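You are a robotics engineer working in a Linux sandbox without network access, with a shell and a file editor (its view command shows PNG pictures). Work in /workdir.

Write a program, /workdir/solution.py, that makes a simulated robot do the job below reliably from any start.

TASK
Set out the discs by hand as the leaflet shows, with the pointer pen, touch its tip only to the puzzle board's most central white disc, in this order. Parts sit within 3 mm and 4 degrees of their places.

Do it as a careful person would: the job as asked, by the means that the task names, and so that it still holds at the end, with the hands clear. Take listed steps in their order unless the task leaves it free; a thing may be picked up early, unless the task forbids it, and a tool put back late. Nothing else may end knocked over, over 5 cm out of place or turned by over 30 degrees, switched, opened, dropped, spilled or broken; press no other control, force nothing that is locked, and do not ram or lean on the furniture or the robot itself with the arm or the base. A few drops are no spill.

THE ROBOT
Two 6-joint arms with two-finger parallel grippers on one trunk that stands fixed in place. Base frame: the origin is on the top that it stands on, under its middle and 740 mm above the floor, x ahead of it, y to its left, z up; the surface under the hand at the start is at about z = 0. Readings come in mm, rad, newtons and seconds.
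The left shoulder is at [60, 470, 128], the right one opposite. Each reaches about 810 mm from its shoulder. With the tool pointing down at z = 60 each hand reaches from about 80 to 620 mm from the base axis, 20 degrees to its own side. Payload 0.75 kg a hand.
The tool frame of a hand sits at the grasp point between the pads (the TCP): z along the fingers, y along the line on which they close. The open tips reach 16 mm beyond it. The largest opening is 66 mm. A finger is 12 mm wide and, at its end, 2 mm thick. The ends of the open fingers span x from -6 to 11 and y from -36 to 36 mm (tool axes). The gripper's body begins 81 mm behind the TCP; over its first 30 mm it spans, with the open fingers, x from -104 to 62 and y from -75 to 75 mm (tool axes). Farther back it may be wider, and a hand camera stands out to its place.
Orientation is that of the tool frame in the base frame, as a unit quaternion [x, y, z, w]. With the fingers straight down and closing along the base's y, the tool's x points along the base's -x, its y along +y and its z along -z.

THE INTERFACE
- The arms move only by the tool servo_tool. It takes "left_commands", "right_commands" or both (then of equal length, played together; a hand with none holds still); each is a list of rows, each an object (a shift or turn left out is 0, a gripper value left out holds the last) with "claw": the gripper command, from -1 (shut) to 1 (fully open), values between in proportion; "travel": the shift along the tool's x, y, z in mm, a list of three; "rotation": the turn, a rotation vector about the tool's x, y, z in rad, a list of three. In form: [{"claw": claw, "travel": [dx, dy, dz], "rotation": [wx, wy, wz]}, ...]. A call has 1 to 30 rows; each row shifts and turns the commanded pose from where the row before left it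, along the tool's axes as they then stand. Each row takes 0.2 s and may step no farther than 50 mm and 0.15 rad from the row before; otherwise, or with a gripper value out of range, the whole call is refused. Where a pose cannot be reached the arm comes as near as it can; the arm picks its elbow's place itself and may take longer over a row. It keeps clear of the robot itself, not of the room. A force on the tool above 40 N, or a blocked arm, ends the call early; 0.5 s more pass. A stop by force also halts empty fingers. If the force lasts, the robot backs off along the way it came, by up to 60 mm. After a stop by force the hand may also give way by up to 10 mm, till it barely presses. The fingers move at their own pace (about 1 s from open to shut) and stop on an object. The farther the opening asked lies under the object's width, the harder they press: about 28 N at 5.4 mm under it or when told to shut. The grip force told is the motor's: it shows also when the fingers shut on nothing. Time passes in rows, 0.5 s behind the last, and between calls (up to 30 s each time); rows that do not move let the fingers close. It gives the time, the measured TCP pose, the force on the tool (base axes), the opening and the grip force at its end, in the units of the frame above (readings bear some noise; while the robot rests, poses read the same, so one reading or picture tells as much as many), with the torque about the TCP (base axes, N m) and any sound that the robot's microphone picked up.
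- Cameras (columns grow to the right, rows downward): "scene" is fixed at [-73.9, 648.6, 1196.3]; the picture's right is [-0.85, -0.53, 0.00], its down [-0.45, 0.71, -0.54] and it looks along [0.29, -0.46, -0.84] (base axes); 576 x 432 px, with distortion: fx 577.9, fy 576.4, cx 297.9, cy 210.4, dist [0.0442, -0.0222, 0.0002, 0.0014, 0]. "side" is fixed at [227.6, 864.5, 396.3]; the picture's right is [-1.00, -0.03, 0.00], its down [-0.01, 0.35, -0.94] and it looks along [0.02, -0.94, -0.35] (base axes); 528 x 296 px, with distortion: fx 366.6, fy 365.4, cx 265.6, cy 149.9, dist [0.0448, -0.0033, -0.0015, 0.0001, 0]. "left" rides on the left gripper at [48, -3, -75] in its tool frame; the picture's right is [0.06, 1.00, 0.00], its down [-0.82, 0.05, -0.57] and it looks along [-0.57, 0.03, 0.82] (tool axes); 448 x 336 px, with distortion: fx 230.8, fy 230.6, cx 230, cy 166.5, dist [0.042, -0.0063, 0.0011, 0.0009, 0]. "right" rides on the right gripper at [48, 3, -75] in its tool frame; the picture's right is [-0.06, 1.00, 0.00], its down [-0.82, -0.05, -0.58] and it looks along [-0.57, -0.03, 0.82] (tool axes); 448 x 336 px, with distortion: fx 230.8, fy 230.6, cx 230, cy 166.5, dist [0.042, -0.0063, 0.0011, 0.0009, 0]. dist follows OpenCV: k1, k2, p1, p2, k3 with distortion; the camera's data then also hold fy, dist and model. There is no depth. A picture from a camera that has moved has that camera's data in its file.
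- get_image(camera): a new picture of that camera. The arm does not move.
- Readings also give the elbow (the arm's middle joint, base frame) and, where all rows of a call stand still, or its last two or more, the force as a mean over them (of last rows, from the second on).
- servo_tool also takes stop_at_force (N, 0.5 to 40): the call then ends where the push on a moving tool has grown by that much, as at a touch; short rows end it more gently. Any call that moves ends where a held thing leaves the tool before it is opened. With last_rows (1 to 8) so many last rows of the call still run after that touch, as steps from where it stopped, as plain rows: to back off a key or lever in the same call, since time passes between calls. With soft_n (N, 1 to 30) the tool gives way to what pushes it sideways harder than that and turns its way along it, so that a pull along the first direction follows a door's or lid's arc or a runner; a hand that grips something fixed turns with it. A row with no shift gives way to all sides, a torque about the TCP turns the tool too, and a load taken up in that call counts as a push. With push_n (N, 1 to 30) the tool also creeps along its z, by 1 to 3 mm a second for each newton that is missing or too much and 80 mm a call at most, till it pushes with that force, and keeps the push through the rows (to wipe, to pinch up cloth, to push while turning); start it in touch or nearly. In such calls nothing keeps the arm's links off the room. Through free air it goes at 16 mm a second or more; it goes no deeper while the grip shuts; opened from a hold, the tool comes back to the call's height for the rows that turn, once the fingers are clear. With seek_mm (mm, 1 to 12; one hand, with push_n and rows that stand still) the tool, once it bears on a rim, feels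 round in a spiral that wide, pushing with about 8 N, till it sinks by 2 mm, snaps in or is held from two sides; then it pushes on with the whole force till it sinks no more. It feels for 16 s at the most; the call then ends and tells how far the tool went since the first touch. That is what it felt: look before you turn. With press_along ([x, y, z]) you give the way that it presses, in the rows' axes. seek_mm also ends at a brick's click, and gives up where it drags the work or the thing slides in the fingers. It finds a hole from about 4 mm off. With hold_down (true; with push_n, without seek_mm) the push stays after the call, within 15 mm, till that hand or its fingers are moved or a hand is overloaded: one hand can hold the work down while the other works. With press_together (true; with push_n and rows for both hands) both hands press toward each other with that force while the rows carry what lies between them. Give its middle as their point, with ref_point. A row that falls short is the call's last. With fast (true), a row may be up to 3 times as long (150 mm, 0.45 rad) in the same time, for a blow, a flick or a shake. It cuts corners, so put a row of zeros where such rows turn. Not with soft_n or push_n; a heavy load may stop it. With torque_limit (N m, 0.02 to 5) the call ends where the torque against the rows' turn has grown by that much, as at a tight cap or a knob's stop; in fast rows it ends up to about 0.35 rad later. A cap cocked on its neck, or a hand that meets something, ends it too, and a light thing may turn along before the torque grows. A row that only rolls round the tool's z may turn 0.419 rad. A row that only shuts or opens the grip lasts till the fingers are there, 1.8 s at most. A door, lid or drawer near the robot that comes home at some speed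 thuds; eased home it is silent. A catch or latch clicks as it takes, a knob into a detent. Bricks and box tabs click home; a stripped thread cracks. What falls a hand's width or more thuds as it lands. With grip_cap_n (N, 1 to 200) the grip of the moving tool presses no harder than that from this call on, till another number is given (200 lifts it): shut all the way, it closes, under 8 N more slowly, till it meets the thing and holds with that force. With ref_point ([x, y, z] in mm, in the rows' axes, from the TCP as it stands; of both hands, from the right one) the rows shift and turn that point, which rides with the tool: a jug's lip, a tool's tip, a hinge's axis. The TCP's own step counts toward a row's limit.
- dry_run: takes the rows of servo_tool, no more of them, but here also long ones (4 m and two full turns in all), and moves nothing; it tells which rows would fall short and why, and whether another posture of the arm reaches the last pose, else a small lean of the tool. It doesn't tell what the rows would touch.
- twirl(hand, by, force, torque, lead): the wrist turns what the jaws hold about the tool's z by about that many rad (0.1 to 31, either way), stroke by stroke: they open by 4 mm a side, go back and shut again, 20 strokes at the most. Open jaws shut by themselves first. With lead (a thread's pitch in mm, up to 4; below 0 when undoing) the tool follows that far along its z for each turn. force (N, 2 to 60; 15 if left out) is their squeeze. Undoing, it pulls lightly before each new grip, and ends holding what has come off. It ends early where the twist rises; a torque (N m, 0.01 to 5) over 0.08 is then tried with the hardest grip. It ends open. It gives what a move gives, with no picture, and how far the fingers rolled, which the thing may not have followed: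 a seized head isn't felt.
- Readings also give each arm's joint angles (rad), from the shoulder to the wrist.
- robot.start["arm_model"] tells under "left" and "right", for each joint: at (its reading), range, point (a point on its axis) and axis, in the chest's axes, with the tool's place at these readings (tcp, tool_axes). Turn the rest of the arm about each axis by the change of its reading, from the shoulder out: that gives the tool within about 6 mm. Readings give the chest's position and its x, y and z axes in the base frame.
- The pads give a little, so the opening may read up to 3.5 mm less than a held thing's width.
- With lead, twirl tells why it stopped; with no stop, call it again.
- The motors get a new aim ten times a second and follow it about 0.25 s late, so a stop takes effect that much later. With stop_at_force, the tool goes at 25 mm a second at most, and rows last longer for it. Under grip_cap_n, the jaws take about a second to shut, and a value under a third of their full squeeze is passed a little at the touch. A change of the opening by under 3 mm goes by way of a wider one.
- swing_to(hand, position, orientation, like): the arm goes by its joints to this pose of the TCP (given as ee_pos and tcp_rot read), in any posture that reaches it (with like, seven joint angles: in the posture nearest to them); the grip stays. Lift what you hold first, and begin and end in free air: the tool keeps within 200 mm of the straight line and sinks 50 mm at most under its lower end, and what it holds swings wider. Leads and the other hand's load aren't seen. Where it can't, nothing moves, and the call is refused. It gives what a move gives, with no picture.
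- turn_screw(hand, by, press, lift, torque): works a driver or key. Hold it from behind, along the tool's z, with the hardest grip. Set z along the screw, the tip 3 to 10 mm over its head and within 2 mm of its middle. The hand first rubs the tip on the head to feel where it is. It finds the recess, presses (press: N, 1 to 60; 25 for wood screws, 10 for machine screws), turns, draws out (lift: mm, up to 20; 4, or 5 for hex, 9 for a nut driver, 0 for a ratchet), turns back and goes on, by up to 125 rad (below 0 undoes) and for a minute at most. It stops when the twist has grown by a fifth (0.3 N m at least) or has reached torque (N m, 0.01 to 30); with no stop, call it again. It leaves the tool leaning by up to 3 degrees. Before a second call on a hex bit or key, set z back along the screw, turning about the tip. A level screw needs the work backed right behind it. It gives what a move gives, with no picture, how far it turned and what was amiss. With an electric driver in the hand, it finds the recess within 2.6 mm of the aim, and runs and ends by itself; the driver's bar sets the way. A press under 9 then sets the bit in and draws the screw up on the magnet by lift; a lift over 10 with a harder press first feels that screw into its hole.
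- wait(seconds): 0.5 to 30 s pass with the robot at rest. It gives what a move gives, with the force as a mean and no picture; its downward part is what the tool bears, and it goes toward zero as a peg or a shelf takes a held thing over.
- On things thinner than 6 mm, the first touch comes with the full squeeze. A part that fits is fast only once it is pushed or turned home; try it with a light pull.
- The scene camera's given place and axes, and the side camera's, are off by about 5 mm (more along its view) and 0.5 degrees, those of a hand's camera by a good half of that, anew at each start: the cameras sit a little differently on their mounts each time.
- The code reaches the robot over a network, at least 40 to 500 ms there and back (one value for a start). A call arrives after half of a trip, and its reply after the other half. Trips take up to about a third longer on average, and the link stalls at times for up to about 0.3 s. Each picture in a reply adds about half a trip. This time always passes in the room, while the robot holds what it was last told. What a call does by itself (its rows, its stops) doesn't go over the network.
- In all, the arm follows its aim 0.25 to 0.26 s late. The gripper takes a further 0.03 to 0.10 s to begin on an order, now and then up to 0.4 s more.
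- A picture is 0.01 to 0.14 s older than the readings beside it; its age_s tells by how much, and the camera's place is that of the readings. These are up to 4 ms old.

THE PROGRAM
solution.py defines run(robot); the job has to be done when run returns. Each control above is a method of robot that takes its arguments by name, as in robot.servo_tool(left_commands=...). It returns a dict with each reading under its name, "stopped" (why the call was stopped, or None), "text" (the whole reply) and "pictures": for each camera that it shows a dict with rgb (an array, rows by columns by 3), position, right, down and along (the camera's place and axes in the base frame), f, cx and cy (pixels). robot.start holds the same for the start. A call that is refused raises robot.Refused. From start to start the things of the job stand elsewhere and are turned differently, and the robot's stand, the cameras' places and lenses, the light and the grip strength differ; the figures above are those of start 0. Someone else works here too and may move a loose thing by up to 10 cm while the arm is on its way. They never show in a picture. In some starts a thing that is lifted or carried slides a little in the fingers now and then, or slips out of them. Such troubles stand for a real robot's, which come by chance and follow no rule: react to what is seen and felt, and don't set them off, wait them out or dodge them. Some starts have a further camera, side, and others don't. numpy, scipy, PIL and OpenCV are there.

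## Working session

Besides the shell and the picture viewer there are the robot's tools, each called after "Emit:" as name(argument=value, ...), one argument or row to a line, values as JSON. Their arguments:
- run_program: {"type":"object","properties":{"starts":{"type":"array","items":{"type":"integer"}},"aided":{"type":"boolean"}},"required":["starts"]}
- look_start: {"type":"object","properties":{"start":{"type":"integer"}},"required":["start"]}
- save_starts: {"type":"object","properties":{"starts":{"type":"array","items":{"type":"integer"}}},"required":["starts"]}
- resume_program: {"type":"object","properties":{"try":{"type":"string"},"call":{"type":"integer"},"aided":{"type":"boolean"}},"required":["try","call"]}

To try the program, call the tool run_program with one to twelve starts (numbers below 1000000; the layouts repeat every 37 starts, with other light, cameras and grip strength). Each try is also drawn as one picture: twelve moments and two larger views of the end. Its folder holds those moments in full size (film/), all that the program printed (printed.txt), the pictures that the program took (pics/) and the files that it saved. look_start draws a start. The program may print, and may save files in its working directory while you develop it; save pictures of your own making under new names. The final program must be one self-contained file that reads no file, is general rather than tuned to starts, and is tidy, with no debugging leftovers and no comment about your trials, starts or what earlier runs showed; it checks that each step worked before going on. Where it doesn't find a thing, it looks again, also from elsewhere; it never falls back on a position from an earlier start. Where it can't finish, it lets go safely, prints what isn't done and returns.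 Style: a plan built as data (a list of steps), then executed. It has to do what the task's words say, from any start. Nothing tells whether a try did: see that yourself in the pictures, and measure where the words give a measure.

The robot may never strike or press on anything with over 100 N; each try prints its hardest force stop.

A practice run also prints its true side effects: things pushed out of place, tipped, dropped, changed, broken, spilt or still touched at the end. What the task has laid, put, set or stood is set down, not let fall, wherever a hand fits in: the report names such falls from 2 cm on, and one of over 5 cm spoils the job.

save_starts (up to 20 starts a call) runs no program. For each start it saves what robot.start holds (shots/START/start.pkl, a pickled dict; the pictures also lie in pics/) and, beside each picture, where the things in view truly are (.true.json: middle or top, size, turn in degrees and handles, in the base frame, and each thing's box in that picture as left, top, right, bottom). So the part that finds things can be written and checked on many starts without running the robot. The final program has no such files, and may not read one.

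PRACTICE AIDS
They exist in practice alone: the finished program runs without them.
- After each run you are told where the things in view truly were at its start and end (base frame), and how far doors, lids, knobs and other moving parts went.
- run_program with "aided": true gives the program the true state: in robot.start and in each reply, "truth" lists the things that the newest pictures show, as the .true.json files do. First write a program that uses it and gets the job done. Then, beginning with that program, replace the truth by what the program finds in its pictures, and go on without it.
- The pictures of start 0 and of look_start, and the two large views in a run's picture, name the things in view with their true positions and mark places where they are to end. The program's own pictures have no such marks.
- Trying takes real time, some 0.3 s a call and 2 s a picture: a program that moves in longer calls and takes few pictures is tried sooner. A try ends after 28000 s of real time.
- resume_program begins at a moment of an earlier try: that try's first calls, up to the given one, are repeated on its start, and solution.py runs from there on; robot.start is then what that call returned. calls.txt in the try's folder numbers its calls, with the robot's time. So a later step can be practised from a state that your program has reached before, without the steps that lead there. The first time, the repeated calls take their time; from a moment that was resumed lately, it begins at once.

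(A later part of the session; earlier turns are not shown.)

```bash
cd /workdir && cat build.sh && wc -l src/*.py solution.py && ls && cat src/g_job.py
```

```text
#!/bin/bash
cd /workdir
if [ "$1" = final ]; then cat src/[a-x]_*.py > solution.py; else cat src/[a-z]_*.py > solution.py; fi
cat src/[a-x]_*.py > tmp/lib.py
python3 -c "import ast;ast.parse(open('solution.py').read())" && wc -l solution.py
   381 src/a_base.py
   143 src/b_disc.py
    70 src/c_leaf.py
    36 src/d_kin.py
   323 src/e_arm.py
   253 src/f_table.py
   367 src/g_job.py
    56 src/z_debug.py
  1629 solution.py
  3258 total
build.sh
pics
runs
shots
solution.py
src
start0
tmp


# ---------------------------------------------------------------- the job

Transfer = namedtuple("Transfer", "strain lean pick_heading place_heading dip arm cell")


class Job(Table):
    """The handwork. A step that raises Trouble can be begun anew after recover()."""

    PICK_OPENING, RELEASE_OPENING, PEN_OPENING = 58.0, 48.0, 50.0
    HOVER, STAGES = 36.0, (27, 19, 13, 8)
    ENTRY_TILT, RELEASE_TILT = 13 * DEG, 4 * DEG
    PEN_GRIP = hand_pose((0, 0, 8), 0, -3 * DEG) @ shift(0, 0, 16)
    HOLE_DEPTH, PEN_LEVER = BLOCK_TOP - HOLE_FLOOR, 100.0

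    def measure_load(self, arm, view, shape, slides, spread):
        """Renews the load's pose in the hand from a view, since it may have slid."""
        arm.check_hold()
        guesses = [view.hand @ arm.load.held @ slide for slide in slides]
        pose, quality = best_fit([view], shape, guesses, spread)
        note('held', dg(untwist(inv(view.hand @ arm.load.held) @ pose))[:5], quality)
        if quality > 0.4:
            arm.load.held = inv(view.hand) @ pose

    # ---- discs

    def grip_pose(self, disc, heading, lean):
        """Holds a disc by the ends of the pads, so that its lower part is free to enter a pocket."""
        height = max(disc.at[2] + 1.0, (BOARD_TOP + 5.5) * self.over_board(disc.at)) + 4 * abs(np.sin(lean))
        return hand_pose((*disc.at[:2], height), heading, lean) @ shift(0, 0, 4)

    def entry_pose(self, cell, heading, tilt, ahead=0.0, height=0.0):
        """A disc's pose, dipped by the tilt along the heading, with its underside over a pocket."""
        mouth = apply(self.board, cell_point(cell))
        return (shift(*mouth) @ turn("z", heading) @ shift(ahead * np.sign(tilt), 0, height) @ turn("y", tilt)
                @ shift(0, 0, DISC_HEIGHT / 2))

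    def plan_transfer(self, arm, disc, cell):
        """The easiest way for this arm to take a disc to a cell."""
        support = "board" if self.over_board(disc.at) else "table"
        at_disc = self.space(arm, self.PICK_OPENING, (disc, support, "table"))
        at_cell = self.space(arm, self.RELEASE_OPENING, (disc, "board", "table"))
        rolls = np.arange(-165, 166, 15) * DEG
        to_disc, to_cell = arm.stance(disc.pose)[0], arm.stance(self.cell_pose(cell))[0]
        plans = []
        for lean in np.array([-20, -10, 0, 10, 20, 28, 35]) * DEG:
            held = hand_pose((0, 0, 1), 0, lean) @ shift(0, 0, 4)
            picks = [(at_disc.strain([self.grip_pose(disc, to_disc + roll, lean)], self.HOVER), to_disc + roll)
                     for roll in rolls]
            places = [(at_cell.strain([self.entry_pose(cell, to_cell + roll, sign * tilt) @ held
                                       for tilt in (self.ENTRY_TILT, self.RELEASE_TILT)], self.HOVER),
                       to_cell + roll, sign)
                      for roll in rolls for sign in (1, -1) if lean + sign * self.ENTRY_TILT > -25 * DEG]
            pick, place = min(picks), min(places)
            plans.append((pick[0] + place[0] + 12 * lean ** 2, lean, pick[1], *place[1:]))
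        return Transfer(*min(plans), arm, cell)

    def loose(self, colour):
        return [disc for disc in self.discs if disc.colour == colour]

    def choose_disc(self, cell):
        """The disc for this cell under the sharing-out that asks least reach of the arms."""
        colour = self.pattern[cell]
        cells = [each for each in self.pattern if self.pattern[each] == colour and each not in self.filled]
        self.search(lambda: len(self.loose(colour)) >= len(cells))
        discs = self.loose(colour)
        if not discs:
            raise Trouble(f"no loose {colour} disc is to be seen")
        cells = sorted(cells, key=lambda each: each != cell)[:len(discs)]

        def effort(disc, target):
            way = norm(disc.at - target)
            return self.nearest_arm(disc.at).distance(target) ** 2 + 10 * way if way > 30 else -1e7

        efforts = [[effort(disc, self.cell_pose(each)[:3, 3]) for disc in discs] for each in cells]
        return discs[linear_sum_assignment(efforts)[1][0]]

    def choose_transfer(self, disc, cell):
        """Straight to the cell if an arm can do that, else to the nearest spare pocket on the way."""
        spare = sorted((each for each in ALL_CELLS if each not in self.pattern),
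                       key=lambda each: norm(cell_point(each) - cell_point(cell))
                       + 0.8 * norm(self.cell_pose(each)[:3, 3] - disc.at))
        for target in [cell] + spare[:8]:
            best = min((self.plan_transfer(arm, disc, target) for arm in self.arms),
                       key=lambda plan: plan.strain + plan.arm.distance(disc.at) / 150)
            if best.strain < np.inf:
                return best
        raise Trouble("no arm can take the disc there")

    def pick(self, disc, plan):
        arm = plan.arm
        self.make_way(arm)
        self.travel(arm, raised(self.grip_pose(disc, plan.pick_heading, plan.lean), self.HOVER), self.PICK_OPENING)
        pose, quality = self.fit_disc([arm.look()], disc)
        note('see', pose[:3, 3] - disc.at, quality)
        self.discs.remove(disc)
        self.last_seen = disc.at
        if quality < 0.6:
            raise Trouble("the disc is no longer where it lay")
        grip = self.grip_pose(Disc(disc.colour, pose), plan.pick_heading, plan.lean)
        arm.descend(grip, (26, 16), 3.0)
        arm.descend(grip, (8, 4, 0.7), 2.0)
        level = shift(*pose[:3, 3]) @ turn("z", plan.pick_heading)
        arm.grasp(disc.colour, 2 * DISC_RADIUS, np.c_[ring(8) * 14, [7] * 8], level)
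        arm.move(raised(grip, self.HOVER))
        arm.check_hold()

    def place(self, plan):
        """Dips the disc's edge into the pocket, slides it to the wall, levels it and lets go."""
        arm, load = plan.arm, plan.arm.load

        def hand(tilt, ahead, height):
            return load.hand_for(self.entry_pose(plan.cell, plan.place_heading, plan.dip * tilt, ahead, height))

        view = self.look_over_board(arm, hand(self.ENTRY_TILT, -5, self.HOVER))
        slides = [shift(ahead, 0, 0) @ turn("y", tilt) for ahead in (0, -7, 7) for tilt in (0, -0.35, 0.35)]
        self.measure_load(arm, view, DISCS[load.thing], slides, (5, 0.5, 3, 0.02, 0.2, 0))
        arm.descend(hand(self.ENTRY_TILT, -5, 0), self.STAGES, 1.0)
        arm.check_hold()
        arm.follow([hand(self.ENTRY_TILT, -5, height) for height in np.linspace(5, -3, 4)])
        arm.follow([hand(self.ENTRY_TILT, ahead, -3) for ahead in np.linspace(-3.5, 2, 4)])
        arm.follow([hand(tilt, 1.5, -5) for tilt in np.linspace(self.ENTRY_TILT, self.RELEASE_TILT, 5)])
        note('level', (inv(self.entry_pose(plan.cell, plan.place_heading, 0)) @ arm.pose @ load.held)[:3, 3])
        arm.load = None
        arm.follow([hand(self.RELEASE_TILT, 0, -3)] * 2, self.RELEASE_OPENING)
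        arm.move(raised(arm.goal, self.HOVER + 6))
        self.discs.append(Disc(load.thing, self.cell_pose(plan.cell)))

    def note_seated(self, cell, tolerance):
        """Counts a cell as filled if a disc of its colour sits in its pocket."""
        for disc in self.loose(self.pattern[cell]):
            offset = untwist(inv(self.cell_pose(cell)) @ turned_like(disc.pose, self.board))
            if norm(offset[:2]) < 30: note('seat', dg(offset)[:5])
            highest_edge = offset[2] + DISC_RADIUS * norm(offset[3:5])
            if norm(offset[:2]) < 2.6 * tolerance and highest_edge < 0.66 * POCKET_DEPTH * tolerance:
                self.discs.remove(disc)
                self.filled.add(cell)

    def set_disc(self, cell):
        disc = self.choose_disc(cell)
        if not self.over_board(disc.at):
            self.review(disc.at)
            self.last_seen = disc.at
            disc = self.choose_disc(cell)
        plan = self.choose_transfer(disc, cell)
        arm = plan.arm
        note('\n' + cell_name(plan.cell), arm.name, plan.strain, np.degrees([plan.lean, plan.pick_heading - arm.stance(disc.pose)[0], plan.place_heading - arm.stance(self.cell_pose(cell))[0]]), plan.dip, round(arm.distance(self.cell_pose(cell)[:3, 3])))
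        self.pick(disc, plan)
        self.place(plan)
        space = self.space(arm, FULL_OPENING)
        beside = [arm.goal @ shift(0, side, 0) for side in (-50, 50)]
        poses = [pose if space.gap(pose) > Space.ROOM else arm.goal for pose in beside]
        self.note_discs([self.anchored(self.look_from(arm, pose)) for pose in poses])
        self.note_seated(cell, 1.0)
        if cell not in self.filled:
            self.last_seen = self.cell_pose(plan.cell)[:3, 3]
            raise arm.snag("has not yet seated the disc")

    def check_discs(self):
        """Looks over the whole pattern, and sets anew what no longer sits in its pocket."""
        middle = np.mean([self.cell_pose(cell)[:3, 3] for cell in self.pattern], 0)
        self.discs += [Disc(self.pattern[cell], self.cell_pose(cell)) for cell in self.filled]
        self.filled.clear()
        note('\ncheck')
        for arm in sorted(self.arms, key=lambda each: each.distance(middle)):
            if len(self.filled) < len(self.pattern):
                views = self.looks(arm, self.around(arm, middle, 0, 140, 15, (-80, 0, 80)))
                self.note_discs([self.anchored(view) for view in views])
                for cell in self.pattern:
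                    self.note_seated(cell, 1.6)
        for cell in self.pattern:
            if cell not in self.filled:
                self.set_disc(cell)

    # ---- the pen

    def pen_home(self):
        """The pose of the pen when it stands upright in its block, up to quarter turns."""
        return shift(*self.block[:2, 3], HOLE_FLOOR + PEN_TIP) @ turn("z", bearing(self.block[:3, 0]))

    def look_at_block(self, arm, pose):
        """A view from a pose over the block, which has to stand where it stood."""
        view, self.last_seen = self.look_from(arm, pose), self.block[:3, 3]
        self.note_block([view])
        if self.block is None or norm(self.block[:3, 3] - self.last_seen) > 15:
            raise Trouble("the pen's block is no longer where it stood")
        return view

    def standing_pen(self, view):
        """How far the place where the pen is gripped leans away from the middle of its block."""
        def leaning(x, y):
            return self.pen_home() @ twist((x, y, 0, -y / self.PEN_LEVER, x / self.PEN_LEVER, 0))

        guesses = itertools.starmap(leaning, itertools.product((0, -5, 5, -11, 11), repeat=2))
        pose, quality = best_fit([view], PEN, guesses, (3, 3, 0.5, 0.02, 0.02, 0.06))
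        note('pen', dg(untwist(inv(self.pen_home()) @ pose)), quality)
        if quality < 0.45:
            raise Trouble("the pen does not stand in its block")
        return (pose - self.pen_home())[:3, 3] * (1, 1, 0)

    def pen_holder(self):
        """The arm that holds the pen, which is taken from its block if none does."""
        return next((arm for arm in self.arms if arm.load), None) or self.take_pen()

    def take_pen(self):
        self.find_block()
        arm = self.nearest_arm(self.block[:3, 3])
        space = self.space(arm, self.PEN_OPENING, ["pen"])
        pen = min((self.pen_home() @ quarter for quarter in QUARTERS),
                  key=lambda each: space.strain([each @ self.PEN_GRIP], self.HOLE_DEPTH + 28))
        note('\npen')
        ahead, aside, _ = self.standing_pen(self.look_at_block(arm, raised(pen @ self.PEN_GRIP, 55))) @ pen[:3, :3]
        pen = turned_like(self.pen_home(), pen) @ shift(ahead, aside / 4, 0) @ turn("y", ahead / self.PEN_LEVER)
        grip = pen @ self.PEN_GRIP
        arm.set_opening(self.PEN_OPENING)
        arm.descend(grip, (46, 38), 4.0)
        arm.descend(grip, (30, 24, 16, 8, 3, 0), 2.0)
        arm.grasp("pen", 2 * PEN_HALF[0], np.c_[np.linspace(4 - PEN_TIP, 0, 9)[:, None] * UP, [9] * 9], pen)
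        arm.move(pen @ shift(0, 0, self.HOLE_DEPTH + 25) @ self.PEN_GRIP, stride=10)
        arm.check_hold()
        return arm

    def pointing(self, arm, point):
        """The pen's easiest pose with its tip at a point, slanted no more than the reach asks."""
        outward, space = arm.stance(shift(*point))[0], self.space(arm, arm.opening)
        poses = [shift(*point) @ turn("z", outward) @ turn("y", -slant) @ turn("z", roll) @ shift(0, 0, PEN_TIP)
                 for slant in np.arange(0, 41, 4) * DEG for roll in np.arange(-90, 91, 30) * DEG]
        return min(poses, key=lambda pose: space.strain([raised(arm.load.hand_for(pose), 20)], 20) - 20 * pose[2, 2])

    def measure_pen(self, arm):
        """Measures the held pen and the board, over a cell with no white disc near it."""
        whites = np.array([cell for cell in self.pattern if self.pattern[cell] == "white"])
        inner = [cell for cell in ALL_CELLS if 0 < min(cell) and max(cell) < CELLS - 1]
        inner.sort(key=lambda cell: (norm(whites - cell, axis=1).min() < 1.9, arm.distance(self.cell_pose(cell)[:3, 3])))
        point = self.cell_pose(inner[self.attempt])[:3, 3] + UP * (self.HOVER + 5)
        view = self.look_over_board(arm, arm.load.hand_for(self.pointing(arm, point)))
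        slides = [shift(0, 0, -down) @ turn("y", tilt) for down in (0, 8, 16) for tilt in (0, -0.1, 0.1)]
        self.measure_load(arm, view, PEN, slides, (1.5, 0.5, 0.5, 0.02, 0.07, 0.01))

    def point_at(self, cell):
        """Touches the middle of a disc with the pen's tip."""
        arm = self.pen_holder()
        note('\npoint')
        self.measure_pen(arm)
        pen = self.pointing(arm, self.cell_pose(cell)[:3, 3] + UP * DISC_HEIGHT / 2)
        note('slant', np.degrees(np.arccos(pen[2, 2])))
        touch = arm.load.hand_for(pen)
        self.travel(arm, raised(touch, self.HOVER + 5))
        arm.descend(touch, (32, 24, 18, 12), 2.5)
        height = arm.touch_down(touch[2, 3], 2.0, 15) - touch[2, 3]
        note('touch', height)
        arm.load.held = arm.load.held @ shift(0, 0, -height / pen[2, 2])
        arm.move(raised(touch, height + self.HOVER))
        arm.check_hold()

    def return_pen(self):
        arm = self.pen_holder()
        load = arm.load

        def hand(height):
            nudge = shift((0, 2.5, -2.5)[self.attempt % 3], 0, height)
            return load.hand_for(turned_like(self.pen_home(), load.origin) @ nudge)

        note('\nback')
        self.find_block()
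        self.measure_pen(arm)
        self.look_at_block(arm, hand(self.HOLE_DEPTH + 30))
        arm.descend(hand(self.HOLE_DEPTH), (23, 17, 12, 8), 1.2)
        arm.descend(hand(12), (38, 32, 22, 14, 7, 0), 3.0)
        note('floor', arm.touch_down(hand(0)[2, 3], 3.0, 8) - hand(0)[2, 3])
        arm.release(self.PEN_OPENING)
        arm.move(raised(arm.goal, 55), stride=10)
        self.standing_pen(self.look_at_block(arm, arm.goal))

    # ---- getting clear

    def recover(self):
        """Lifts the hands clear of what they met, and puts a held disc back where it came from."""
        for arm in self.arms:
            if arm.load and not arm.holds():
                arm.load, self.last_seen = None, arm.pose[:3, 3]
            by_pen = self.block is not None and norm((arm.pose - self.block)[:2, 3]) < 25
            rise = (190 if by_pen else BOARD_TOP + self.HOVER) - arm.pose[2, 3]
            with suppress(Trouble):
                if rise > 0:
                    arm.move(arm.within_reach(raised(arm.pose, rise)), stride=10)
            arm.reset_command()
            if arm.load and arm.load.thing != "pen":
                with suppress(Trouble):
                    self.travel(arm, raised(arm.load.hand_for(arm.load.origin), 20))
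                self.set_down(arm)

    def set_down(self, arm):
        """Lowers the load until it rests, lets go and lifts the hand away."""
        with suppress(Trouble):
            arm.touch_down(0, 4.0, 0)
        with suppress(Trouble):
            arm.release(arm.load.width + 14)
            arm.move(raised(arm.goal, self.HOVER + 10))
        self.last_seen = arm.pose[:3, 3]

    def give_up(self):
        for arm in self.arms:
            with suppress(Trouble):
                if arm.load:
                    self.return_pen()
            if arm.load:
                self.set_down(arm)
        with suppress(Trouble):
            self.make_way()


# ---------------------------------------------------------------- the plan

Step = namedtuple("Step", "aim action")
ATTEMPTS = 7


def plan_looking(job):
    plan = [Step("find the board", job.find_board)]
    for arm in job.arms:
        plan += [Step(f"calibrate the {arm.name} arm", partial(job.calibrate, arm)),
                 Step(f"look over the {arm.name} side", partial(job.survey, arm))]
    return plan + [Step("find the board's red stripe", job.find_stripe),
                   Step("read the leaflet", job.read_leaflet),
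                   Step("find the pen", job.find_block)]


def plan_handwork(job):
    """The white discs, then the black ones, as in the leaflet; then the pen."""
    whites, blacks = ([cell for cell in job.pattern if job.pattern[cell] == colour] for colour in ("white", "black"))
    central = min(whites, key=lambda cell: norm(cell_point(cell)))
    plan = [Step(f"set a {job.pattern[cell]} disc on {cell_name(cell)}", partial(job.set_disc, cell))
            for cell in whites + blacks]
    return plan + [Step("check the pattern", job.check_discs),
                   Step("take the pen", job.pen_holder),
                   Step(f"touch the white disc on {cell_name(central)}", partial(job.point_at, central)),
                   Step("put the pen back", job.return_pen),
                   Step("take the hands away", job.make_way)]


def execute(job, plan):
    """Runs the steps in turn, each until it has worked; gives the aims of those left undone."""
    for index, step in enumerate(plan):
        for attempt in range(ATTEMPTS):
            job.attempt = attempt
            try:
                step.action()
                break
            except Trouble as trouble:
                print(f"Trying to {step.aim}: {trouble}.")
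                job.recover()
        else:
            job.give_up()
            return [each.aim for each in plan[index:]]
    return []


def run(robot):
    job = Job(robot)
    undone = execute(job, plan_looking(job))
    if undone:
        undone += ["set out the discs", "touch the most central white disc with the pen"]
    else:
        undone = execute(job, plan_handwork(job))
    print("Not done: " + "; ".join(undone) + "." if undone else "Done.")
```

```bash
cd /workdir && cat src/e_arm.py src/z_debug.py
```

```text
def hand_pose(point, heading, lean=0.0):
    """Fingers down with the camera facing the heading; a lean brings the camera over the tips."""
    return shift(*point) @ turn("z", heading) @ turn("y", np.pi + lean)


class Load:
    """What a hand holds: its width, balls that fill it, where it came from and its pose in the hand."""

    def __init__(self, thing, width, balls, origin, hand):
        self.thing, self.width, self.balls, self.origin = thing, width, balls, origin
        self.held = inv(hand) @ origin
        self.held[1, 3] = 0

    def hand_for(self, pose):
        return pose @ inv(self.held)


class Arm:
    """One arm. Its poses are those of the fingertips, corrected by the calibration."""

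    # Likely errors of the six joints, of the hand on the wrist and of the arm's foot.
    ERRORS = np.r_[[4 * DEG] * 6, [1.0] * 3, [0.4 * DEG] * 3, 12, 12, 3, 0.3 * DEG, 0.3 * DEG, 1.5 * DEG]
    # Friction holds each moving joint at least this far behind its command.
    DRAG = np.array([4, 9, 8, 4, 3, 0]) / 1000
    SQUEEZE = 12.0

    def __init__(self, robot, name):
        self.robot, self.name, self.reply = robot, name, robot.start
        self.linkage = Linkage(robot.start["arm_model"][name], robot.start["chest position"])
        self.side = np.sign(self.linkage.shoulder[1])
        self.offsets, self.flange, self.foot = np.zeros(6), np.eye(4), np.eye(4)
        self.command, self.goal, self.trim = self.reading(), self.reading(), np.zeros(3)
        self.wanted, self.sense = self.linkage.joints(self.command), np.zeros(6)
        self.mount = self.told_mount = inv(self.reading()) @ View(robot.start["pictures"][name]).camera
        self.load, self.snags = None, []

    @property
    def opening(self):
        return self.reply[f"{self.name}_opening"]

    @property
    def shoulder(self):
        return apply(self.foot, self.linkage.shoulder)

    @property
    def pose(self):
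        return self.corrected(self.linkage.joints(self.reading()))

    def reading(self):
        tool = shift(*self.reply[f"{self.name}_ee_pos"])
        tool[:3, :3] = Rotation.from_quat(self.reply[f"{self.name}_tcp_rot"]).as_matrix()
        return tool @ shift(*FINGERTIPS)

    def corrected(self, joints):
        return self.foot @ self.linkage.frames(joints + self.offsets)[2] @ self.flange

    def joints(self, pose):
        return self.linkage.joints(inv(self.foot) @ pose @ inv(self.flange)) - self.offsets

    def margin(self, pose):
        return self.linkage.margin(self.joints(pose))

    def distance(self, point):
        return norm((point - self.shoulder)[:2])

    def stance(self, pose):
        """A pose as (bearing, distance, height, roll, lean, bank) about the shoulder."""
        outward = bearing(pose[:3, 3] - self.shoulder)
        angles = Rotation.from_matrix((turn("z", -outward) @ pose @ turn("y", np.pi))[:3, :3]).as_euler("ZYX")
        return np.r_[outward, self.distance(pose[:3, 3]), pose[2, 3], angles]

    def pose_at(self, outward, distance, height, roll=0.0, lean=0.0, bank=0.0):
        point = self.shoulder * (1, 1, 0) + toward(outward) * distance + UP * height
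        return hand_pose(point, outward + roll, lean) @ turn("x", -bank)

    def within_reach(self, pose):
        """The pose, drawn in toward the shoulder as far as needed."""
        stance = self.stance(pose)
        while stance[1] > 300 and self.joints(self.pose_at(*stance))[2] < 0.45:
            stance[1] -= 10
        return self.pose_at(*stance)

    def between(self, start, end, stride=25.0):
        """Poses one row apart that lead round the shoulder from one pose to another."""
        first, last = self.stance(start), self.stance(end)
        change = last - first
        length = norm(change[:3] * (max(first[1], last[1]), 1, 1))
        angle = abs(change[0] + change[3]) + norm(change[4:])
        count = int(max(length / stride, angle / 0.13)) + 1
        return [self.pose_at(*stance) for stance in np.linspace(first, last, count + 1)[1:]]

    def send(self, steps, opening):
        """Plays steps (shift and turn) as rows; the opening holds from the first row on."""
        claw = {} if opening is None else {"claw": min(2 * float(opening) / FULL_OPENING - 1, 1)}
        rows = [{"travel": step[:3].tolist(), "rotation": step[3:].tolist(), **claw} for step in steps]
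        for first in range(0, len(rows), 30):
            self.reply = self.robot.servo_tool(**{f"{self.name}_commands": rows[first:first + 30]})
            if self.reply["stopped"] or "out of reach" in self.reply["text"]:
                self.command, self.goal, self.trim = self.reading(), self.pose, np.zeros(3)
                raise self.snag(f"was stopped ({self.reply['stopped'] or 'out of reach'})")

    def follow(self, poses, opening=None):
        """Moves through the poses, one row each where a row can go that far."""
        steps = []
        for pose in poses:
            wanted = self.joints(shift(*self.trim) @ pose)
            self.wanted, self.sense = wanted, np.clip(self.sense + (wanted - self.wanted) / 0.001, -1, 1)
            aim = self.linkage.frames(wanted + self.sense * self.DRAG)[2]
            parts = np.inf
            while parts > 1:
                step = untwist(shift(*FINGERTIPS) @ inv(self.command) @ aim @ inv(shift(*FINGERTIPS)))
                parts = int(max(norm(step[:3]) / 48, norm(step[3:]) / 0.145)) + 1
                steps.append(step / parts)
                self.command = self.command @ inv(shift(*FINGERTIPS)) @ twist(steps[-1]) @ shift(*FINGERTIPS)
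            self.goal = pose
        self.send(steps, opening)

    def snag(self, what):
        """Notes a pose to be shunned from now on."""
        self.snags.append(self.goal)
        return Trouble(f"the {self.name} hand {what}")

    def reset_command(self):
        """Aims the arm at the pose where it stands, since a stop leaves its command unknown."""
        command, goal = self.reading(), self.pose
        position, orientation, joints = (self.reply[f"{self.name}_{each}"]
                                         for each in ("ee_pos", "tcp_rot", "joint angles"))
        with suppress(self.robot.Refused):
            self.reply = self.robot.swing_to(hand=self.name, position=position, orientation=orientation, like=joints)
            self.command, self.goal, self.trim = command, goal, np.zeros(3)

    def move(self, pose, opening=None, stride=25.0):
        self.follow(self.between(self.goal, pose, stride), opening)

    def descend(self, pose, heights, tolerance):
        """Comes down over a pose in stages, trimming away the joints' lag after each.

        The lag changes with the direction of travel, so a miss is mended by coming down anew.
        """
        for _ in range(3):
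            for height in heights:
                sinking = self.goal[2, 3] > pose[2, 3] + height
                self.move(raised(pose, height), stride=5)
                lag = (self.goal - self.pose)[:3, 3]
                if lag[2] < -5 and height < heights[1]:
                    raise self.snag("has met something")
                self.trim = np.clip(self.trim + 0.8 * lag * sinking, -15, 15)
            note('d', lag)
            if norm(lag[:2]) < tolerance:
                return
        if norm(lag[:2]) > 3 * tolerance:
            raise self.snag("does not come to its place")

    def touch_down(self, expected, stride, overshoot):
        """Lowers the hand in steps until it stalls and bears a light push; gives its height there.

        Friction can feign a touch, so above the expected height the push has to be plainer.
        """
        free = self.reply[f"{self.name}_ft_force"][2]
        while self.goal[2, 3] > expected - overshoot - 10:
            before = self.pose[2, 3]
            self.follow([raised(self.goal, -stride)])
            height, push = self.pose[2, 3], self.reply[f"{self.name}_ft_force"][2] - free
            note(np.array([height - expected, push]))
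            if before - height < 0.6 * stride and push > (3.5 if height < expected + 1.5 else 9):
                return height
        raise Trouble(f"the {self.name} hand feels no touch")

    def set_opening(self, opening):
        self.send(np.zeros((2, 6)), opening)

    def grasp(self, thing, width, balls, origin):
        """Shuts the fingers on a thing, and opens them again if they meet something of another width."""
        before = self.opening
        self.set_opening(width - self.SQUEEZE)
        note('grip', self.opening)
        if not width - 4.5 < self.opening < width + 2.5:
            self.set_opening(before)
            raise self.snag("has missed its grip")
        self.load = Load(thing, width, balls, origin, self.pose)

    def release(self, opening):
        self.load = None
        self.set_opening(opening)

    def holds(self):
        return self.load is not None and self.opening > self.load.width - self.SQUEEZE + 3

    def check_hold(self):
        if not self.holds():
            raise Trouble(f"the {self.name} hand has lost its hold")

    def look(self):
        self.reply = self.robot.wait(seconds=0.5)
        view = View(self.robot.get_image(camera=self.name)["pictures"][self.name])
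        view.joints = self.linkage.joints(view.camera @ inv(self.told_mount))
        self.locate(view)
        return view

    def locate(self, view):
        view.hand = self.corrected(view.joints)
        view.camera = view.hand @ self.mount
        mask_fingers(view, self.mount, self.opening)

    def calibrate(self, views, board):
        """Fits the camera's mount and the arm's errors to views of the board between open fingers."""
        mount = fit_camera_mount(views, self.told_mount)
        if mount is None:
            raise Trouble(f"the {self.name} camera does not show its fingers")
        self.mount, sightings = mount, []
        for view in views:
            self.locate(view)
            seen = see_board(view, board, leeway=8)
            if seen is not None:
                sightings.append((view.joints, board @ inv(seen) @ view.hand))
        if len(sightings) < 5:
            raise Trouble(f"the {self.name} camera does not show the board's grid")

        def misses(vector):
            errors = vector * self.ERRORS
            self.offsets, self.flange = errors[:6], twist(errors[6:12])
            self.foot = board @ twist(errors[12:]) @ inv(board)
            return np.array([untwist(inv(self.corrected(joints)) @ hand) for joints, hand in sightings])

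        noise = np.repeat([0.3, 0.07 * DEG], 3)
        fit = least_squares(lambda vector: np.r_[(misses(vector) / noise).ravel(), vector],
                            np.zeros(len(self.ERRORS)), loss="soft_l1", f_scale=2, ftol=1e-4)
        agreeing = (norm(misses(fit.x)[:, :3], axis=1) < 1.2).sum() >= max(5, len(sightings) - 1)
        misses(fit.x * agreeing)
        self.goal = self.corrected(self.linkage.joints(self.command))
        if not agreeing:
            raise Trouble(f"the {self.name} camera's views of the board disagree")
        for view in views:
            self.locate(view)


# ---------------------------------------------------------------- keeping clear

class Solid(namedtuple("Solid", "pose half rounding")):
    """A box whose outline is widened by the rounding; with no width it is a cylinder."""

    @classmethod
    def post(cls, point, radius, top):
        return cls(shift(point[0], point[1], 0), (0, 0, top), radius)


def hand_balls(opening):
    """Balls (x, y, z, radius) that fill the hand, from the fingers to the wrist."""
    balls = [(48, 0, -97, 20), (-85, 0, -125, 36), (-45, 0, -150, 28), (0, 0, -145, 45), (0, 0, -200, 45)]
    for sign in (-1, 1):
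        balls += [(0, sign * 20, -118, 25), (0, sign * 58, -118, 27)]
        for back in (5, 11, 20, 32, 48, 66, 85):
            radius = 5 + 0.17 * back
            balls.append((0, sign * (opening / 2 + min(0.8 + 0.548 * back, 30) - 0.9 * radius), -back, radius))
    return np.array(balls)


class Space:
    """The room among some solids, for an arm whose hand and load are given as balls."""

    ROOM = 9.0

    def __init__(self, arm, balls, solids):
        self.arm, self.balls = arm, balls
        self.frames = np.array([inv(solid.pose) for solid in solids])
        self.halves = np.array([solid.half for solid in solids], float)[:, None]
        self.roundings = np.array([solid.rounding for solid in solids], float)[:, None]

    def gap(self, pose):
        """The arm's least distance from the solids; below zero where it cannot take the pose."""
        arm, joints = self.arm, self.arm.joints(pose)
        if arm.linkage.margin(joints) < 0.05:
            return -np.inf
        elbow, wrist, _ = (arm.foot @ frame for frame in arm.linkage.frames(joints + arm.offsets))
        centres = np.r_[apply(pose, self.balls[:, :3]), np.linspace(elbow[:3, 3], wrist[:3, 3], 8)]
        local = centres @ self.frames[:, :3, :3].transpose(0, 2, 1) + self.frames[:, None, :3, 3]
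        beyond = np.maximum(np.abs(local) - self.halves, 0)
        gaps = np.hypot(np.maximum(norm(beyond[..., :2], axis=-1) - self.roundings, 0), beyond[..., 2])
        return (gaps - np.r_[self.balls[:, 3], [30] * 8]).min()

    def strain(self, poses, lift):
        """How cramped, stretched, twisted and near a snag the arm is at these poses and so far above them."""
        poses = poses + [raised(pose, lift) for pose in poses]
        gap = min(map(self.gap, poses))
        if gap < -1:
            return np.inf
        joints = np.array([self.arm.joints(pose) for pose in poses])
        margin = min(map(self.arm.linkage.margin, joints))
        apart = [norm(untwist(inv(snag) @ poses[0]) / np.repeat([60, 0.3], 3)) for snag in self.arm.snags]
        return ((max(14 - gap, 0) / 4) ** 2 + 30 * max(0.25 - margin, 0) ** 2
                + 20 * max(0.9 - joints[:, 2].min(), 0) ** 2 + 0.3 * np.abs(joints[:, [3, 5]]).max(0).sum()
                + 3 * np.exp(-np.square(apart)).sum())

    def route(self, start, end, stay_low):
        """Poses on a short clear way, bent round or over the solids where they are in it."""
        arm = self.arm
        room = min(self.ROOM, self.gap(start) - 1, self.gap(end) - 1)
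        first, last = arm.stance(start), arm.stance(end)

        def via(share, rise, stretch=0.0, swing=0.0):
            stance = first + share * (last - first)
            return stance + (swing / stance[1], stretch, rise, 0, 0, 0)

        def effort(stances):
            stances = np.array([first, *stances, last])
            steps = np.diff(toward(stances[:, 0]) * stances[:, 1:2] + UP * stances[:, 2:3], axis=0)
            return norm(steps, axis=1).sum() + 10 * len(steps) + 3 * stay_low * np.abs(steps[:, 2]).sum()

        detours = [[]]
        for rise in (0, 30, 80, 150, 200):
            detours += [[via(share, rise, stretch, swing)] for share in np.linspace(0, 1, 5)
                        for stretch in range(-280, 161, 40) for swing in (-80, 0, 80)]
            detours += [[via(0, rise, reach - first[1]), via(1, rise, reach - last[1])] for reach in range(200, 561, 40)]
            detours += [[via(early, rise), via(late, rise)] for early, late in ((0, 1), (0, 0.6), (0.4, 1))]
        for stances in sorted(detours, key=effort):
            corners = [start, *(arm.pose_at(*stance) for stance in stances), end]
            if all(self.gap(corner) > room for corner in corners[1:]):
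                poses = [pose for leg in zip(corners, corners[1:]) for pose in arm.between(*leg)]
                if all(self.gap(pose) > room for pose in poses):
                    return poses
        raise Trouble(f"the {arm.name} arm has no clear way")


# ---- development wrapper
import pickle, time, traceback
np.set_printoptions(precision=1, suppress=True, linewidth=200)
def dg(v): return np.r_[v[:3], np.degrees(v[3:])]
LOG = []
NOTES = []
def note(*a):
    NOTES.append(' '.join(f'{x:.2f}' if isinstance(x, float) else '[' + ' '.join(f'{y:.1f}' for y in x) + ']' if isinstance(x, np.ndarray) else str(x) for x in a))
JOBS = []
_look, _follow, _run, _init = Arm.look, Arm.follow, run, Job.__init__
def _caller():
    return '/'.join(f.name for f in traceback.extract_stack()[-7:-2] if f.name not in ('run', '<module>', 'execute', '<listcomp>', 'move', 'retry'))
class Spy:
    def __init__(self, robot):
        self._r = robot; self.start = robot.start; self.Refused = robot.Refused; self.n = 0; self.last = None
    def __getattr__(self, name):
        def call(**k):
            self.n += 1
            self.last = getattr(self._r, name)(**k)
            t = self.last.get('text', '')
            if self.last.get('stopped') or 'sound' in t.lower() or 'thud' in t.lower():
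                print(f'  [{self.n}] {_caller()} stopped={self.last.get("stopped")}', [l for l in t.split('\n') if 'sound' in l.lower() or 'thud' in l.lower()])
            if name == 'get_image' and k['camera'] in ('scene', 'side'):
                LOG.append(dict(kind='fixed', n=self.n, picture=self.last['pictures'][k['camera']], truth=self.last.get('truth')))
            return self.last
        return call
def look(self):
    view = _look(self)
    LOG.append(dict(kind='look', n=self.robot.n, arm=self.name, by=_caller(), picture=self.robot.last['pictures'][self.name], view=view,
                    opening=self.opening, mount=self.mount, truth=self.robot.last.get('truth'), board=JOBS[0].board))
    return view
def follow(self, poses, *a, **k):
    try:
        return _follow(self, poses, *a, **k)
    finally:
        LOG.append(dict(kind='move', n=self.robot.n, arm=self.name, by=_caller(), goal=poses[-1], trim=self.trim.copy(), pose=self.pose, rows=len(poses),
                        reply={k: v for k, v in self.reply.items() if k not in ('pictures', 'arm_model')}, command=self.command, board=JOBS[0].board))
def init(self, robot):
    JOBS.append(self); _init(self, robot)
Arm.look, Arm.follow, Job.__init__ = look, follow, init
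def run(robot):
    t0 = time.process_time(); spy = Spy(robot)
    try:
        _run(spy)
    except Exception:
        print('\n'.join(l for l in traceback.format_exc().split('\n') if l.strip(' ~^'))[-420:])
    for e in LOG:
        if 'view' in e:
            v = e.pop('view'); e.update(camera=v.camera, hand=v.hand, joints=v.joints)
    job = JOBS[0]
    arms = {a.name: dict(offsets=a.offsets, flange=a.flange, foot=a.foot, mount=a.mount, told_mount=a.told_mount) for a in job.arms}
    pickle.dump(dict(start=robot.start, log=LOG, arms=arms, board=job.board), open('log.pkl', 'wb'))
    open('notes.txt', 'w').write(' | '.join(NOTES) + '\n')
    print('calls', spy.n, 'cpu', round(time.process_time() - t0))
```

```bash
cd /workdir && cat src/f_table.py
```

```text
# ---------------------------------------------------------------- what lies where

class Table:
    """What is known of the table, and the looks and journeys of the arms over it."""

    # Views about the board's middle: beyond it, beside it, height, roll and lean (in degrees).
    BOARD_VIEWS = ((-250, 0, 230, 0, 10), (-90, 0, 200, 50, 0), (-70, -50, 100, 85, 8), (-90, 0, 80, 0, -8),
                   (-60, 50, 100, -85, 0), (30, 0, 95, -160, 22), (-40, 0, 130, -60, 15), (-170, -40, 210, 30, -5))
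    # Views over an arm's half of the table: degrees toward the middle, distance, height and lean.
    SURVEY_VIEWS = ((75, 310, 225, 18), (50, 340, 225, 18), (27, 370, 225, 18), (4, 340, 225, 18),
                    (10, 200, 225, 24), (55, 190, 225, 24), (100, 200, 225, 24))
    SEARCH_VIEWS = (tuple((inward, 470, 190, 8) for inward in range(-10, 71, 16))
                    + tuple((inward, 320, 190, 18) for inward in range(-30, 111, 20))
                    + tuple((inward, 190, 190, 24) for inward in range(-40, 141, 36)))

    def __init__(self, robot):
        self.robot = robot
        self.arms = [Arm(robot, "left"), Arm(robot, "right")]
        self.board = self.sheet = self.block = None
        self.views = []
        self.pattern, self.filled, self.discs = {}, set(), []
        self.attempt, self.last_seen = 0, np.zeros(3)

    def cell_pose(self, cell):
        """The pose of a disc that sits in this cell's pocket."""
        return self.board @ shift(*cell_point(cell) + UP * (DISC_HEIGHT / 2 - POCKET_DEPTH))

    def over_board(self, point, border=0.0):
        return np.abs(apply(inv(self.board), point)[:2]).max() < BOARD_HALF + border

    def nearest_arm(self, point):
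        return min(self.arms, key=lambda arm: arm.distance(point))

    def space(self, arm, opening, without=()):
        stand = np.mean([each.shoulder - each.linkage.shoulder for each in self.arms], 0)
        solids = {"table": Solid(np.eye(4), (2000, 2000, 0), 0), "mast foot": Solid.post(stand, 50, 70),
                  "mast": Solid(shift(*stand + 50 * UP) @ turn("y", -20 * DEG), (0, 0, 600), 30)}
        for each, (radius, top) in itertools.product(self.arms, ((95, 20), (80, 80), (68, 160))):
            solids[each, top] = Solid.post(each.shoulder, radius, top)
        if self.board is not None:
            solids["board"] = Solid(raised(self.board, -BOARD_TOP), (BOARD_HALF, BOARD_HALF, BOARD_TOP), 0)
        if self.sheet is not None:
            half = np.array([SHEET_WIDTH / 2, SHEET_LENGTH / 2, 50])
            solids["leaflet"] = Solid(self.sheet @ shift(0, half[1], -half[2]), half + 10, 0)
        if self.block is not None:
            solids["block"] = Solid(self.block, BLOCK_HALF + 3, 0)
            if not (arm.load and arm.load.thing == "pen"):
                solids["pen"] = Solid.post(self.block[:3, 3], 20, HOLE_FLOOR + PEN_TIP + PEN_END + 8)
        solids.update({disc: Solid(disc.pose, (0, 0, DISC_HEIGHT / 2), DISC_RADIUS) for disc in self.discs})
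        solids.update({cell: Solid(self.cell_pose(cell), (0, 0, DISC_HEIGHT / 2), DISC_RADIUS) for cell in self.filled})
        balls = hand_balls(opening)
        if arm.load:
            balls = np.r_[balls, np.c_[apply(arm.load.held, arm.load.balls[:, :3]), arm.load.balls[:, 3]]]
        return Space(arm, balls, [solid for name, solid in solids.items() if name not in without])

    def travel(self, arm, pose, opening=FULL_OPENING):
        """Takes a hand to a pose by a clear way; with a load it stays shut and low."""
        arm.trim = np.zeros(3)
        if arm.load:
            arm.follow(self.space(arm, arm.opening).route(arm.goal, pose, stay_low=True))
            arm.check_hold()
        else:
            arm.follow(self.space(arm, opening).route(arm.goal, pose, stay_low=False), opening)

    def make_way(self, arm=None):
        """Parks every arm but this one."""
        for other in self.arms:
            rest = other.pose_at(-other.side * 5 * DEG, 210, 240, 0, 20 * DEG)
            if other is not arm and norm((other.goal - rest)[:3, 3]) > 30:
                self.travel(other, rest)

    def look_from(self, arm, pose):
        self.make_way(arm)
        self.travel(arm, arm.within_reach(pose))
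        return arm.look()

    def looks(self, arm, poses):
        """Views from those of the poses that the arm can take."""
        space = self.space(arm, FULL_OPENING)
        return (self.look_from(arm, pose) for pose in poses if space.gap(arm.within_reach(pose)) > Space.ROOM)

    def overview(self, arm, inward, distance, height, lean):
        return arm.pose_at(-arm.side * (inward + 3 * self.attempt) * DEG, distance, height, 0, lean * DEG)

    def around(self, arm, point, short, height, lean, sides):
        """Poses side by side that look toward a point from so far short of it."""
        outward, distance = arm.stance(shift(*point))[:2]
        distance = max(distance - short, 180)
        return [arm.pose_at(outward + side / distance, distance, height, 0, lean * DEG) for side in sides]

    def find_board(self):
        """Finds the board roughly, with the fixed cameras if they show it, else with the hands'."""
        self.make_way()
        names = [name for name in ("scene", "side") if name in self.robot.start["pictures"]]
        fixed = (View(self.robot.get_image(camera=name)["pictures"][name]) for name in names)
        by_hand = (self.look_from(arm, self.overview(arm, 55, 330, 260, 5)) for arm in self.arms)
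        views = []
        for view in itertools.chain(fixed, by_hand):
            views.append(view)
            self.board = spot_board(views + [View(self.robot.start["pictures"]["scene"])])
            if self.board is not None:
                return
        raise Trouble("the board is not to be seen")

    def calibrate(self, arm):
        if self.attempt:
            self.find_board()
        outward, distance = arm.stance(self.board)[:2]
        views = [self.look_from(arm, arm.pose_at(outward + arm.side * beside / distance,
                                                 distance + beyond - 10 * self.attempt, height + 12 * self.attempt,
                                                 arm.side * roll * DEG, lean * DEG))
                 for beyond, beside, height, roll, lean in self.BOARD_VIEWS]
        arm.calibrate(views, self.board)
        self.views += views

    def survey(self, arm):
        views = list(self.looks(arm, [self.overview(arm, *each) for each in self.SURVEY_VIEWS]))
        self.note_discs(views)
        self.note_block(views)
        self.views += views

    def views_over_board(self, headings):
        """The views taken so far, then new ones from over the board's middle."""
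        yield from self.views
        for arm in self.arms:
            point = self.board[:3, 3] + (-30, 0, 180 - 15 * self.attempt)
            yield from self.looks(arm, [hand_pose(point, heading * DEG, -8 * DEG) for heading in headings])

    def find_stripe(self):
        samplers = []
        for view in self.views_over_board((0, 90, -90, 180)):
            samplers.append(partial(view.colours_at, self.board))
            side = stripe_side(samplers, 0.14) if len(samplers) >= len(self.views) else None
            if side is not None:
                self.board = self.board @ QUARTERS[side]
                return
        raise Trouble("the board's red stripe is not to be seen")

    def read_leaflet(self):
        """Takes the pattern from the plan view, once a second picture agrees with it."""
        votes = Counter()
        for view in self.views_over_board((0, 25, -25)):
            for pattern, corners in filter(None, (read_diagram(view, each) for each in find_diagrams(view))):
                votes[pattern] += 1
                sheet = fit_sheet(view, corners)
                if sheet is not None and votes[pattern] > 1:
                    self.pattern, self.sheet = dict(pattern), sheet
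                    return
        raise Trouble("the leaflet's plan view is not to be read")

    def find_board_again(self, arm):
        """Finds the board anew from higher up, where it is not as it was."""
        views = list(self.looks(arm, self.around(arm, self.board[:3, 3], 130, 180, 10, (-120, -40, 40, 120))))
        rough = spot_board(views) if views else None
        guess = self.board if rough is None else turned_like(rough, self.board)
        sightings = [seen for seen in (see_board(view, guess, leeway=0) for view in views) if seen is not None]
        for one, other in itertools.combinations(sightings, 2):
            if norm((one - other)[:3, 3]) < 4:
                self.board = one
                return
        raise Trouble("the board is no longer to be seen")

    def look_over_board(self, arm, pose):
        """Looks from a pose that keeps its place over the board, and renews the board's pose."""
        relative = inv(self.board) @ pose
        self.travel(arm, pose)
        view = arm.look()
        seen = see_board(view, self.board)
        if seen is None:
            self.find_board_again(arm)
            self.travel(arm, self.board @ relative)
            view = arm.look()
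            seen = see_board(view, self.board)
        note('board', None if seen is None else dg(untwist(inv(self.board) @ seen)))
        self.board = self.board if seen is None else seen
        return view

    def anchored(self, view):
        """The view, with its camera placed by the board's grid where that shows."""
        seen = see_board(view, self.board)
        if seen is not None:
            view.camera = self.board @ inv(seen) @ view.camera
        return view

    def note_discs(self, views):
        """Brings the list of loose discs in line with what these views show."""
        seated = [self.cell_pose(cell)[:3, 3] for cell in self.filled]
        found, unseen = [], []
        for disc in self.discs + [spot for view in views for spot in spot_discs(view)]:
            showing = [view for view in views if shows(view, disc.at, DISC_RADIUS + 2)]
            if not showing and disc in self.discs:
                unseen.append(disc)
            elif showing and all(norm(disc.at - point) > 25 for point in seated + [each.at for each in found]):
                pose, quality = self.fit_disc(showing, disc)
                stayed = disc in self.discs and norm(pose[:3, 3] - disc.at) < 3 and not self.over_board(disc.at)
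                if quality > (0.45 if stayed else 0.7):
                    found.append(Disc(disc.colour, pose))
        self.discs = found + [disc for disc in unseen if all(norm(disc.at - each.at) > 35 for each in found)]

    def fit_disc(self, views, disc):
        if not self.over_board(disc.at, DISC_RADIUS):
            return fit_shape(views, DISCS[disc.colour], shift(*disc.at[:2], DISC_HEIGHT / 2), (8, 8, 0.5, 0, 0, 0))
        guess = shift(*disc.at[:2], BOARD_TOP + (DISC_HEIGHT - POCKET_DEPTH) / 2)
        return fit_shape(views, DISCS[disc.colour], guess, (8, 8, 3, 0.2, 0.2, 0), (8, 4, 2, 1.2))

    def note_block(self, views):
        """Brings the block's pose in line with what these views show; None where it has gone."""
        def showing(pose):
            return [view for view in views if pose is not None and shows(view, pose[:3, 3], BLOCK_HALF[0])]

        if self.block is not None and not showing(self.block):
            return
        known, self.block, best = self.block, None, 0.0
        for guess, least in [(known, 0.4)] + [(spot, 0.53) for spot in spot_blocks(views)]:
            if showing(guess):
                pose, quality = fit_shape(showing(guess), BLOCK, guess, (6, 6, 0.5, 0, 0, 0.3), (8, 5, 3, 2))
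                if quality > max(least, best):
                    self.block, best = pose, quality
        note('block', None if known is None or self.block is None else (self.block - known)[:2, 3], best)

    def review(self, point):
        """Looks again from above at a point and at the block near it, since things may have been moved."""
        arm = self.nearest_arm(point)
        views = list(self.looks(arm, self.around(arm, point, 0, 200, 18, [0])))
        if self.block is not None and self.nearest_arm(self.block[:3, 3]) is arm:
            if not any(shows(view, self.block[:3, 3], 2 * BLOCK_HALF[0]) for view in views):
                views += self.looks(arm, self.around(arm, self.block[:3, 3], 0, 200, 10, [0]))
            self.last_seen = self.block[:3, 3]
            self.note_block(views)
            self.find_block()
        self.note_discs(views)

    def find_block(self):
        self.search(lambda: self.block is not None)
        if self.block is None:
            raise Trouble("the pen's block is not to be seen")

    def search(self, found):
        """Looks over the table for what is missing, beginning where it was last seen."""
        def views(near):
            for arm in sorted(self.arms, key=lambda each: each.distance(near)):
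                poses = sorted((self.overview(arm, *each) for each in self.SEARCH_VIEWS),
                               key=lambda pose: norm(pose[:3, 3] - near))
                yield from self.looks(arm, self.around(arm, near, 0, 225, 18, [0]) + poses)

        remaining = views(self.last_seen)
        while not found() and (view := next(remaining, None)):
            self.note_discs([view])
            note('search', len(self.discs))
            if self.block is None:
                self.note_block([view])
```

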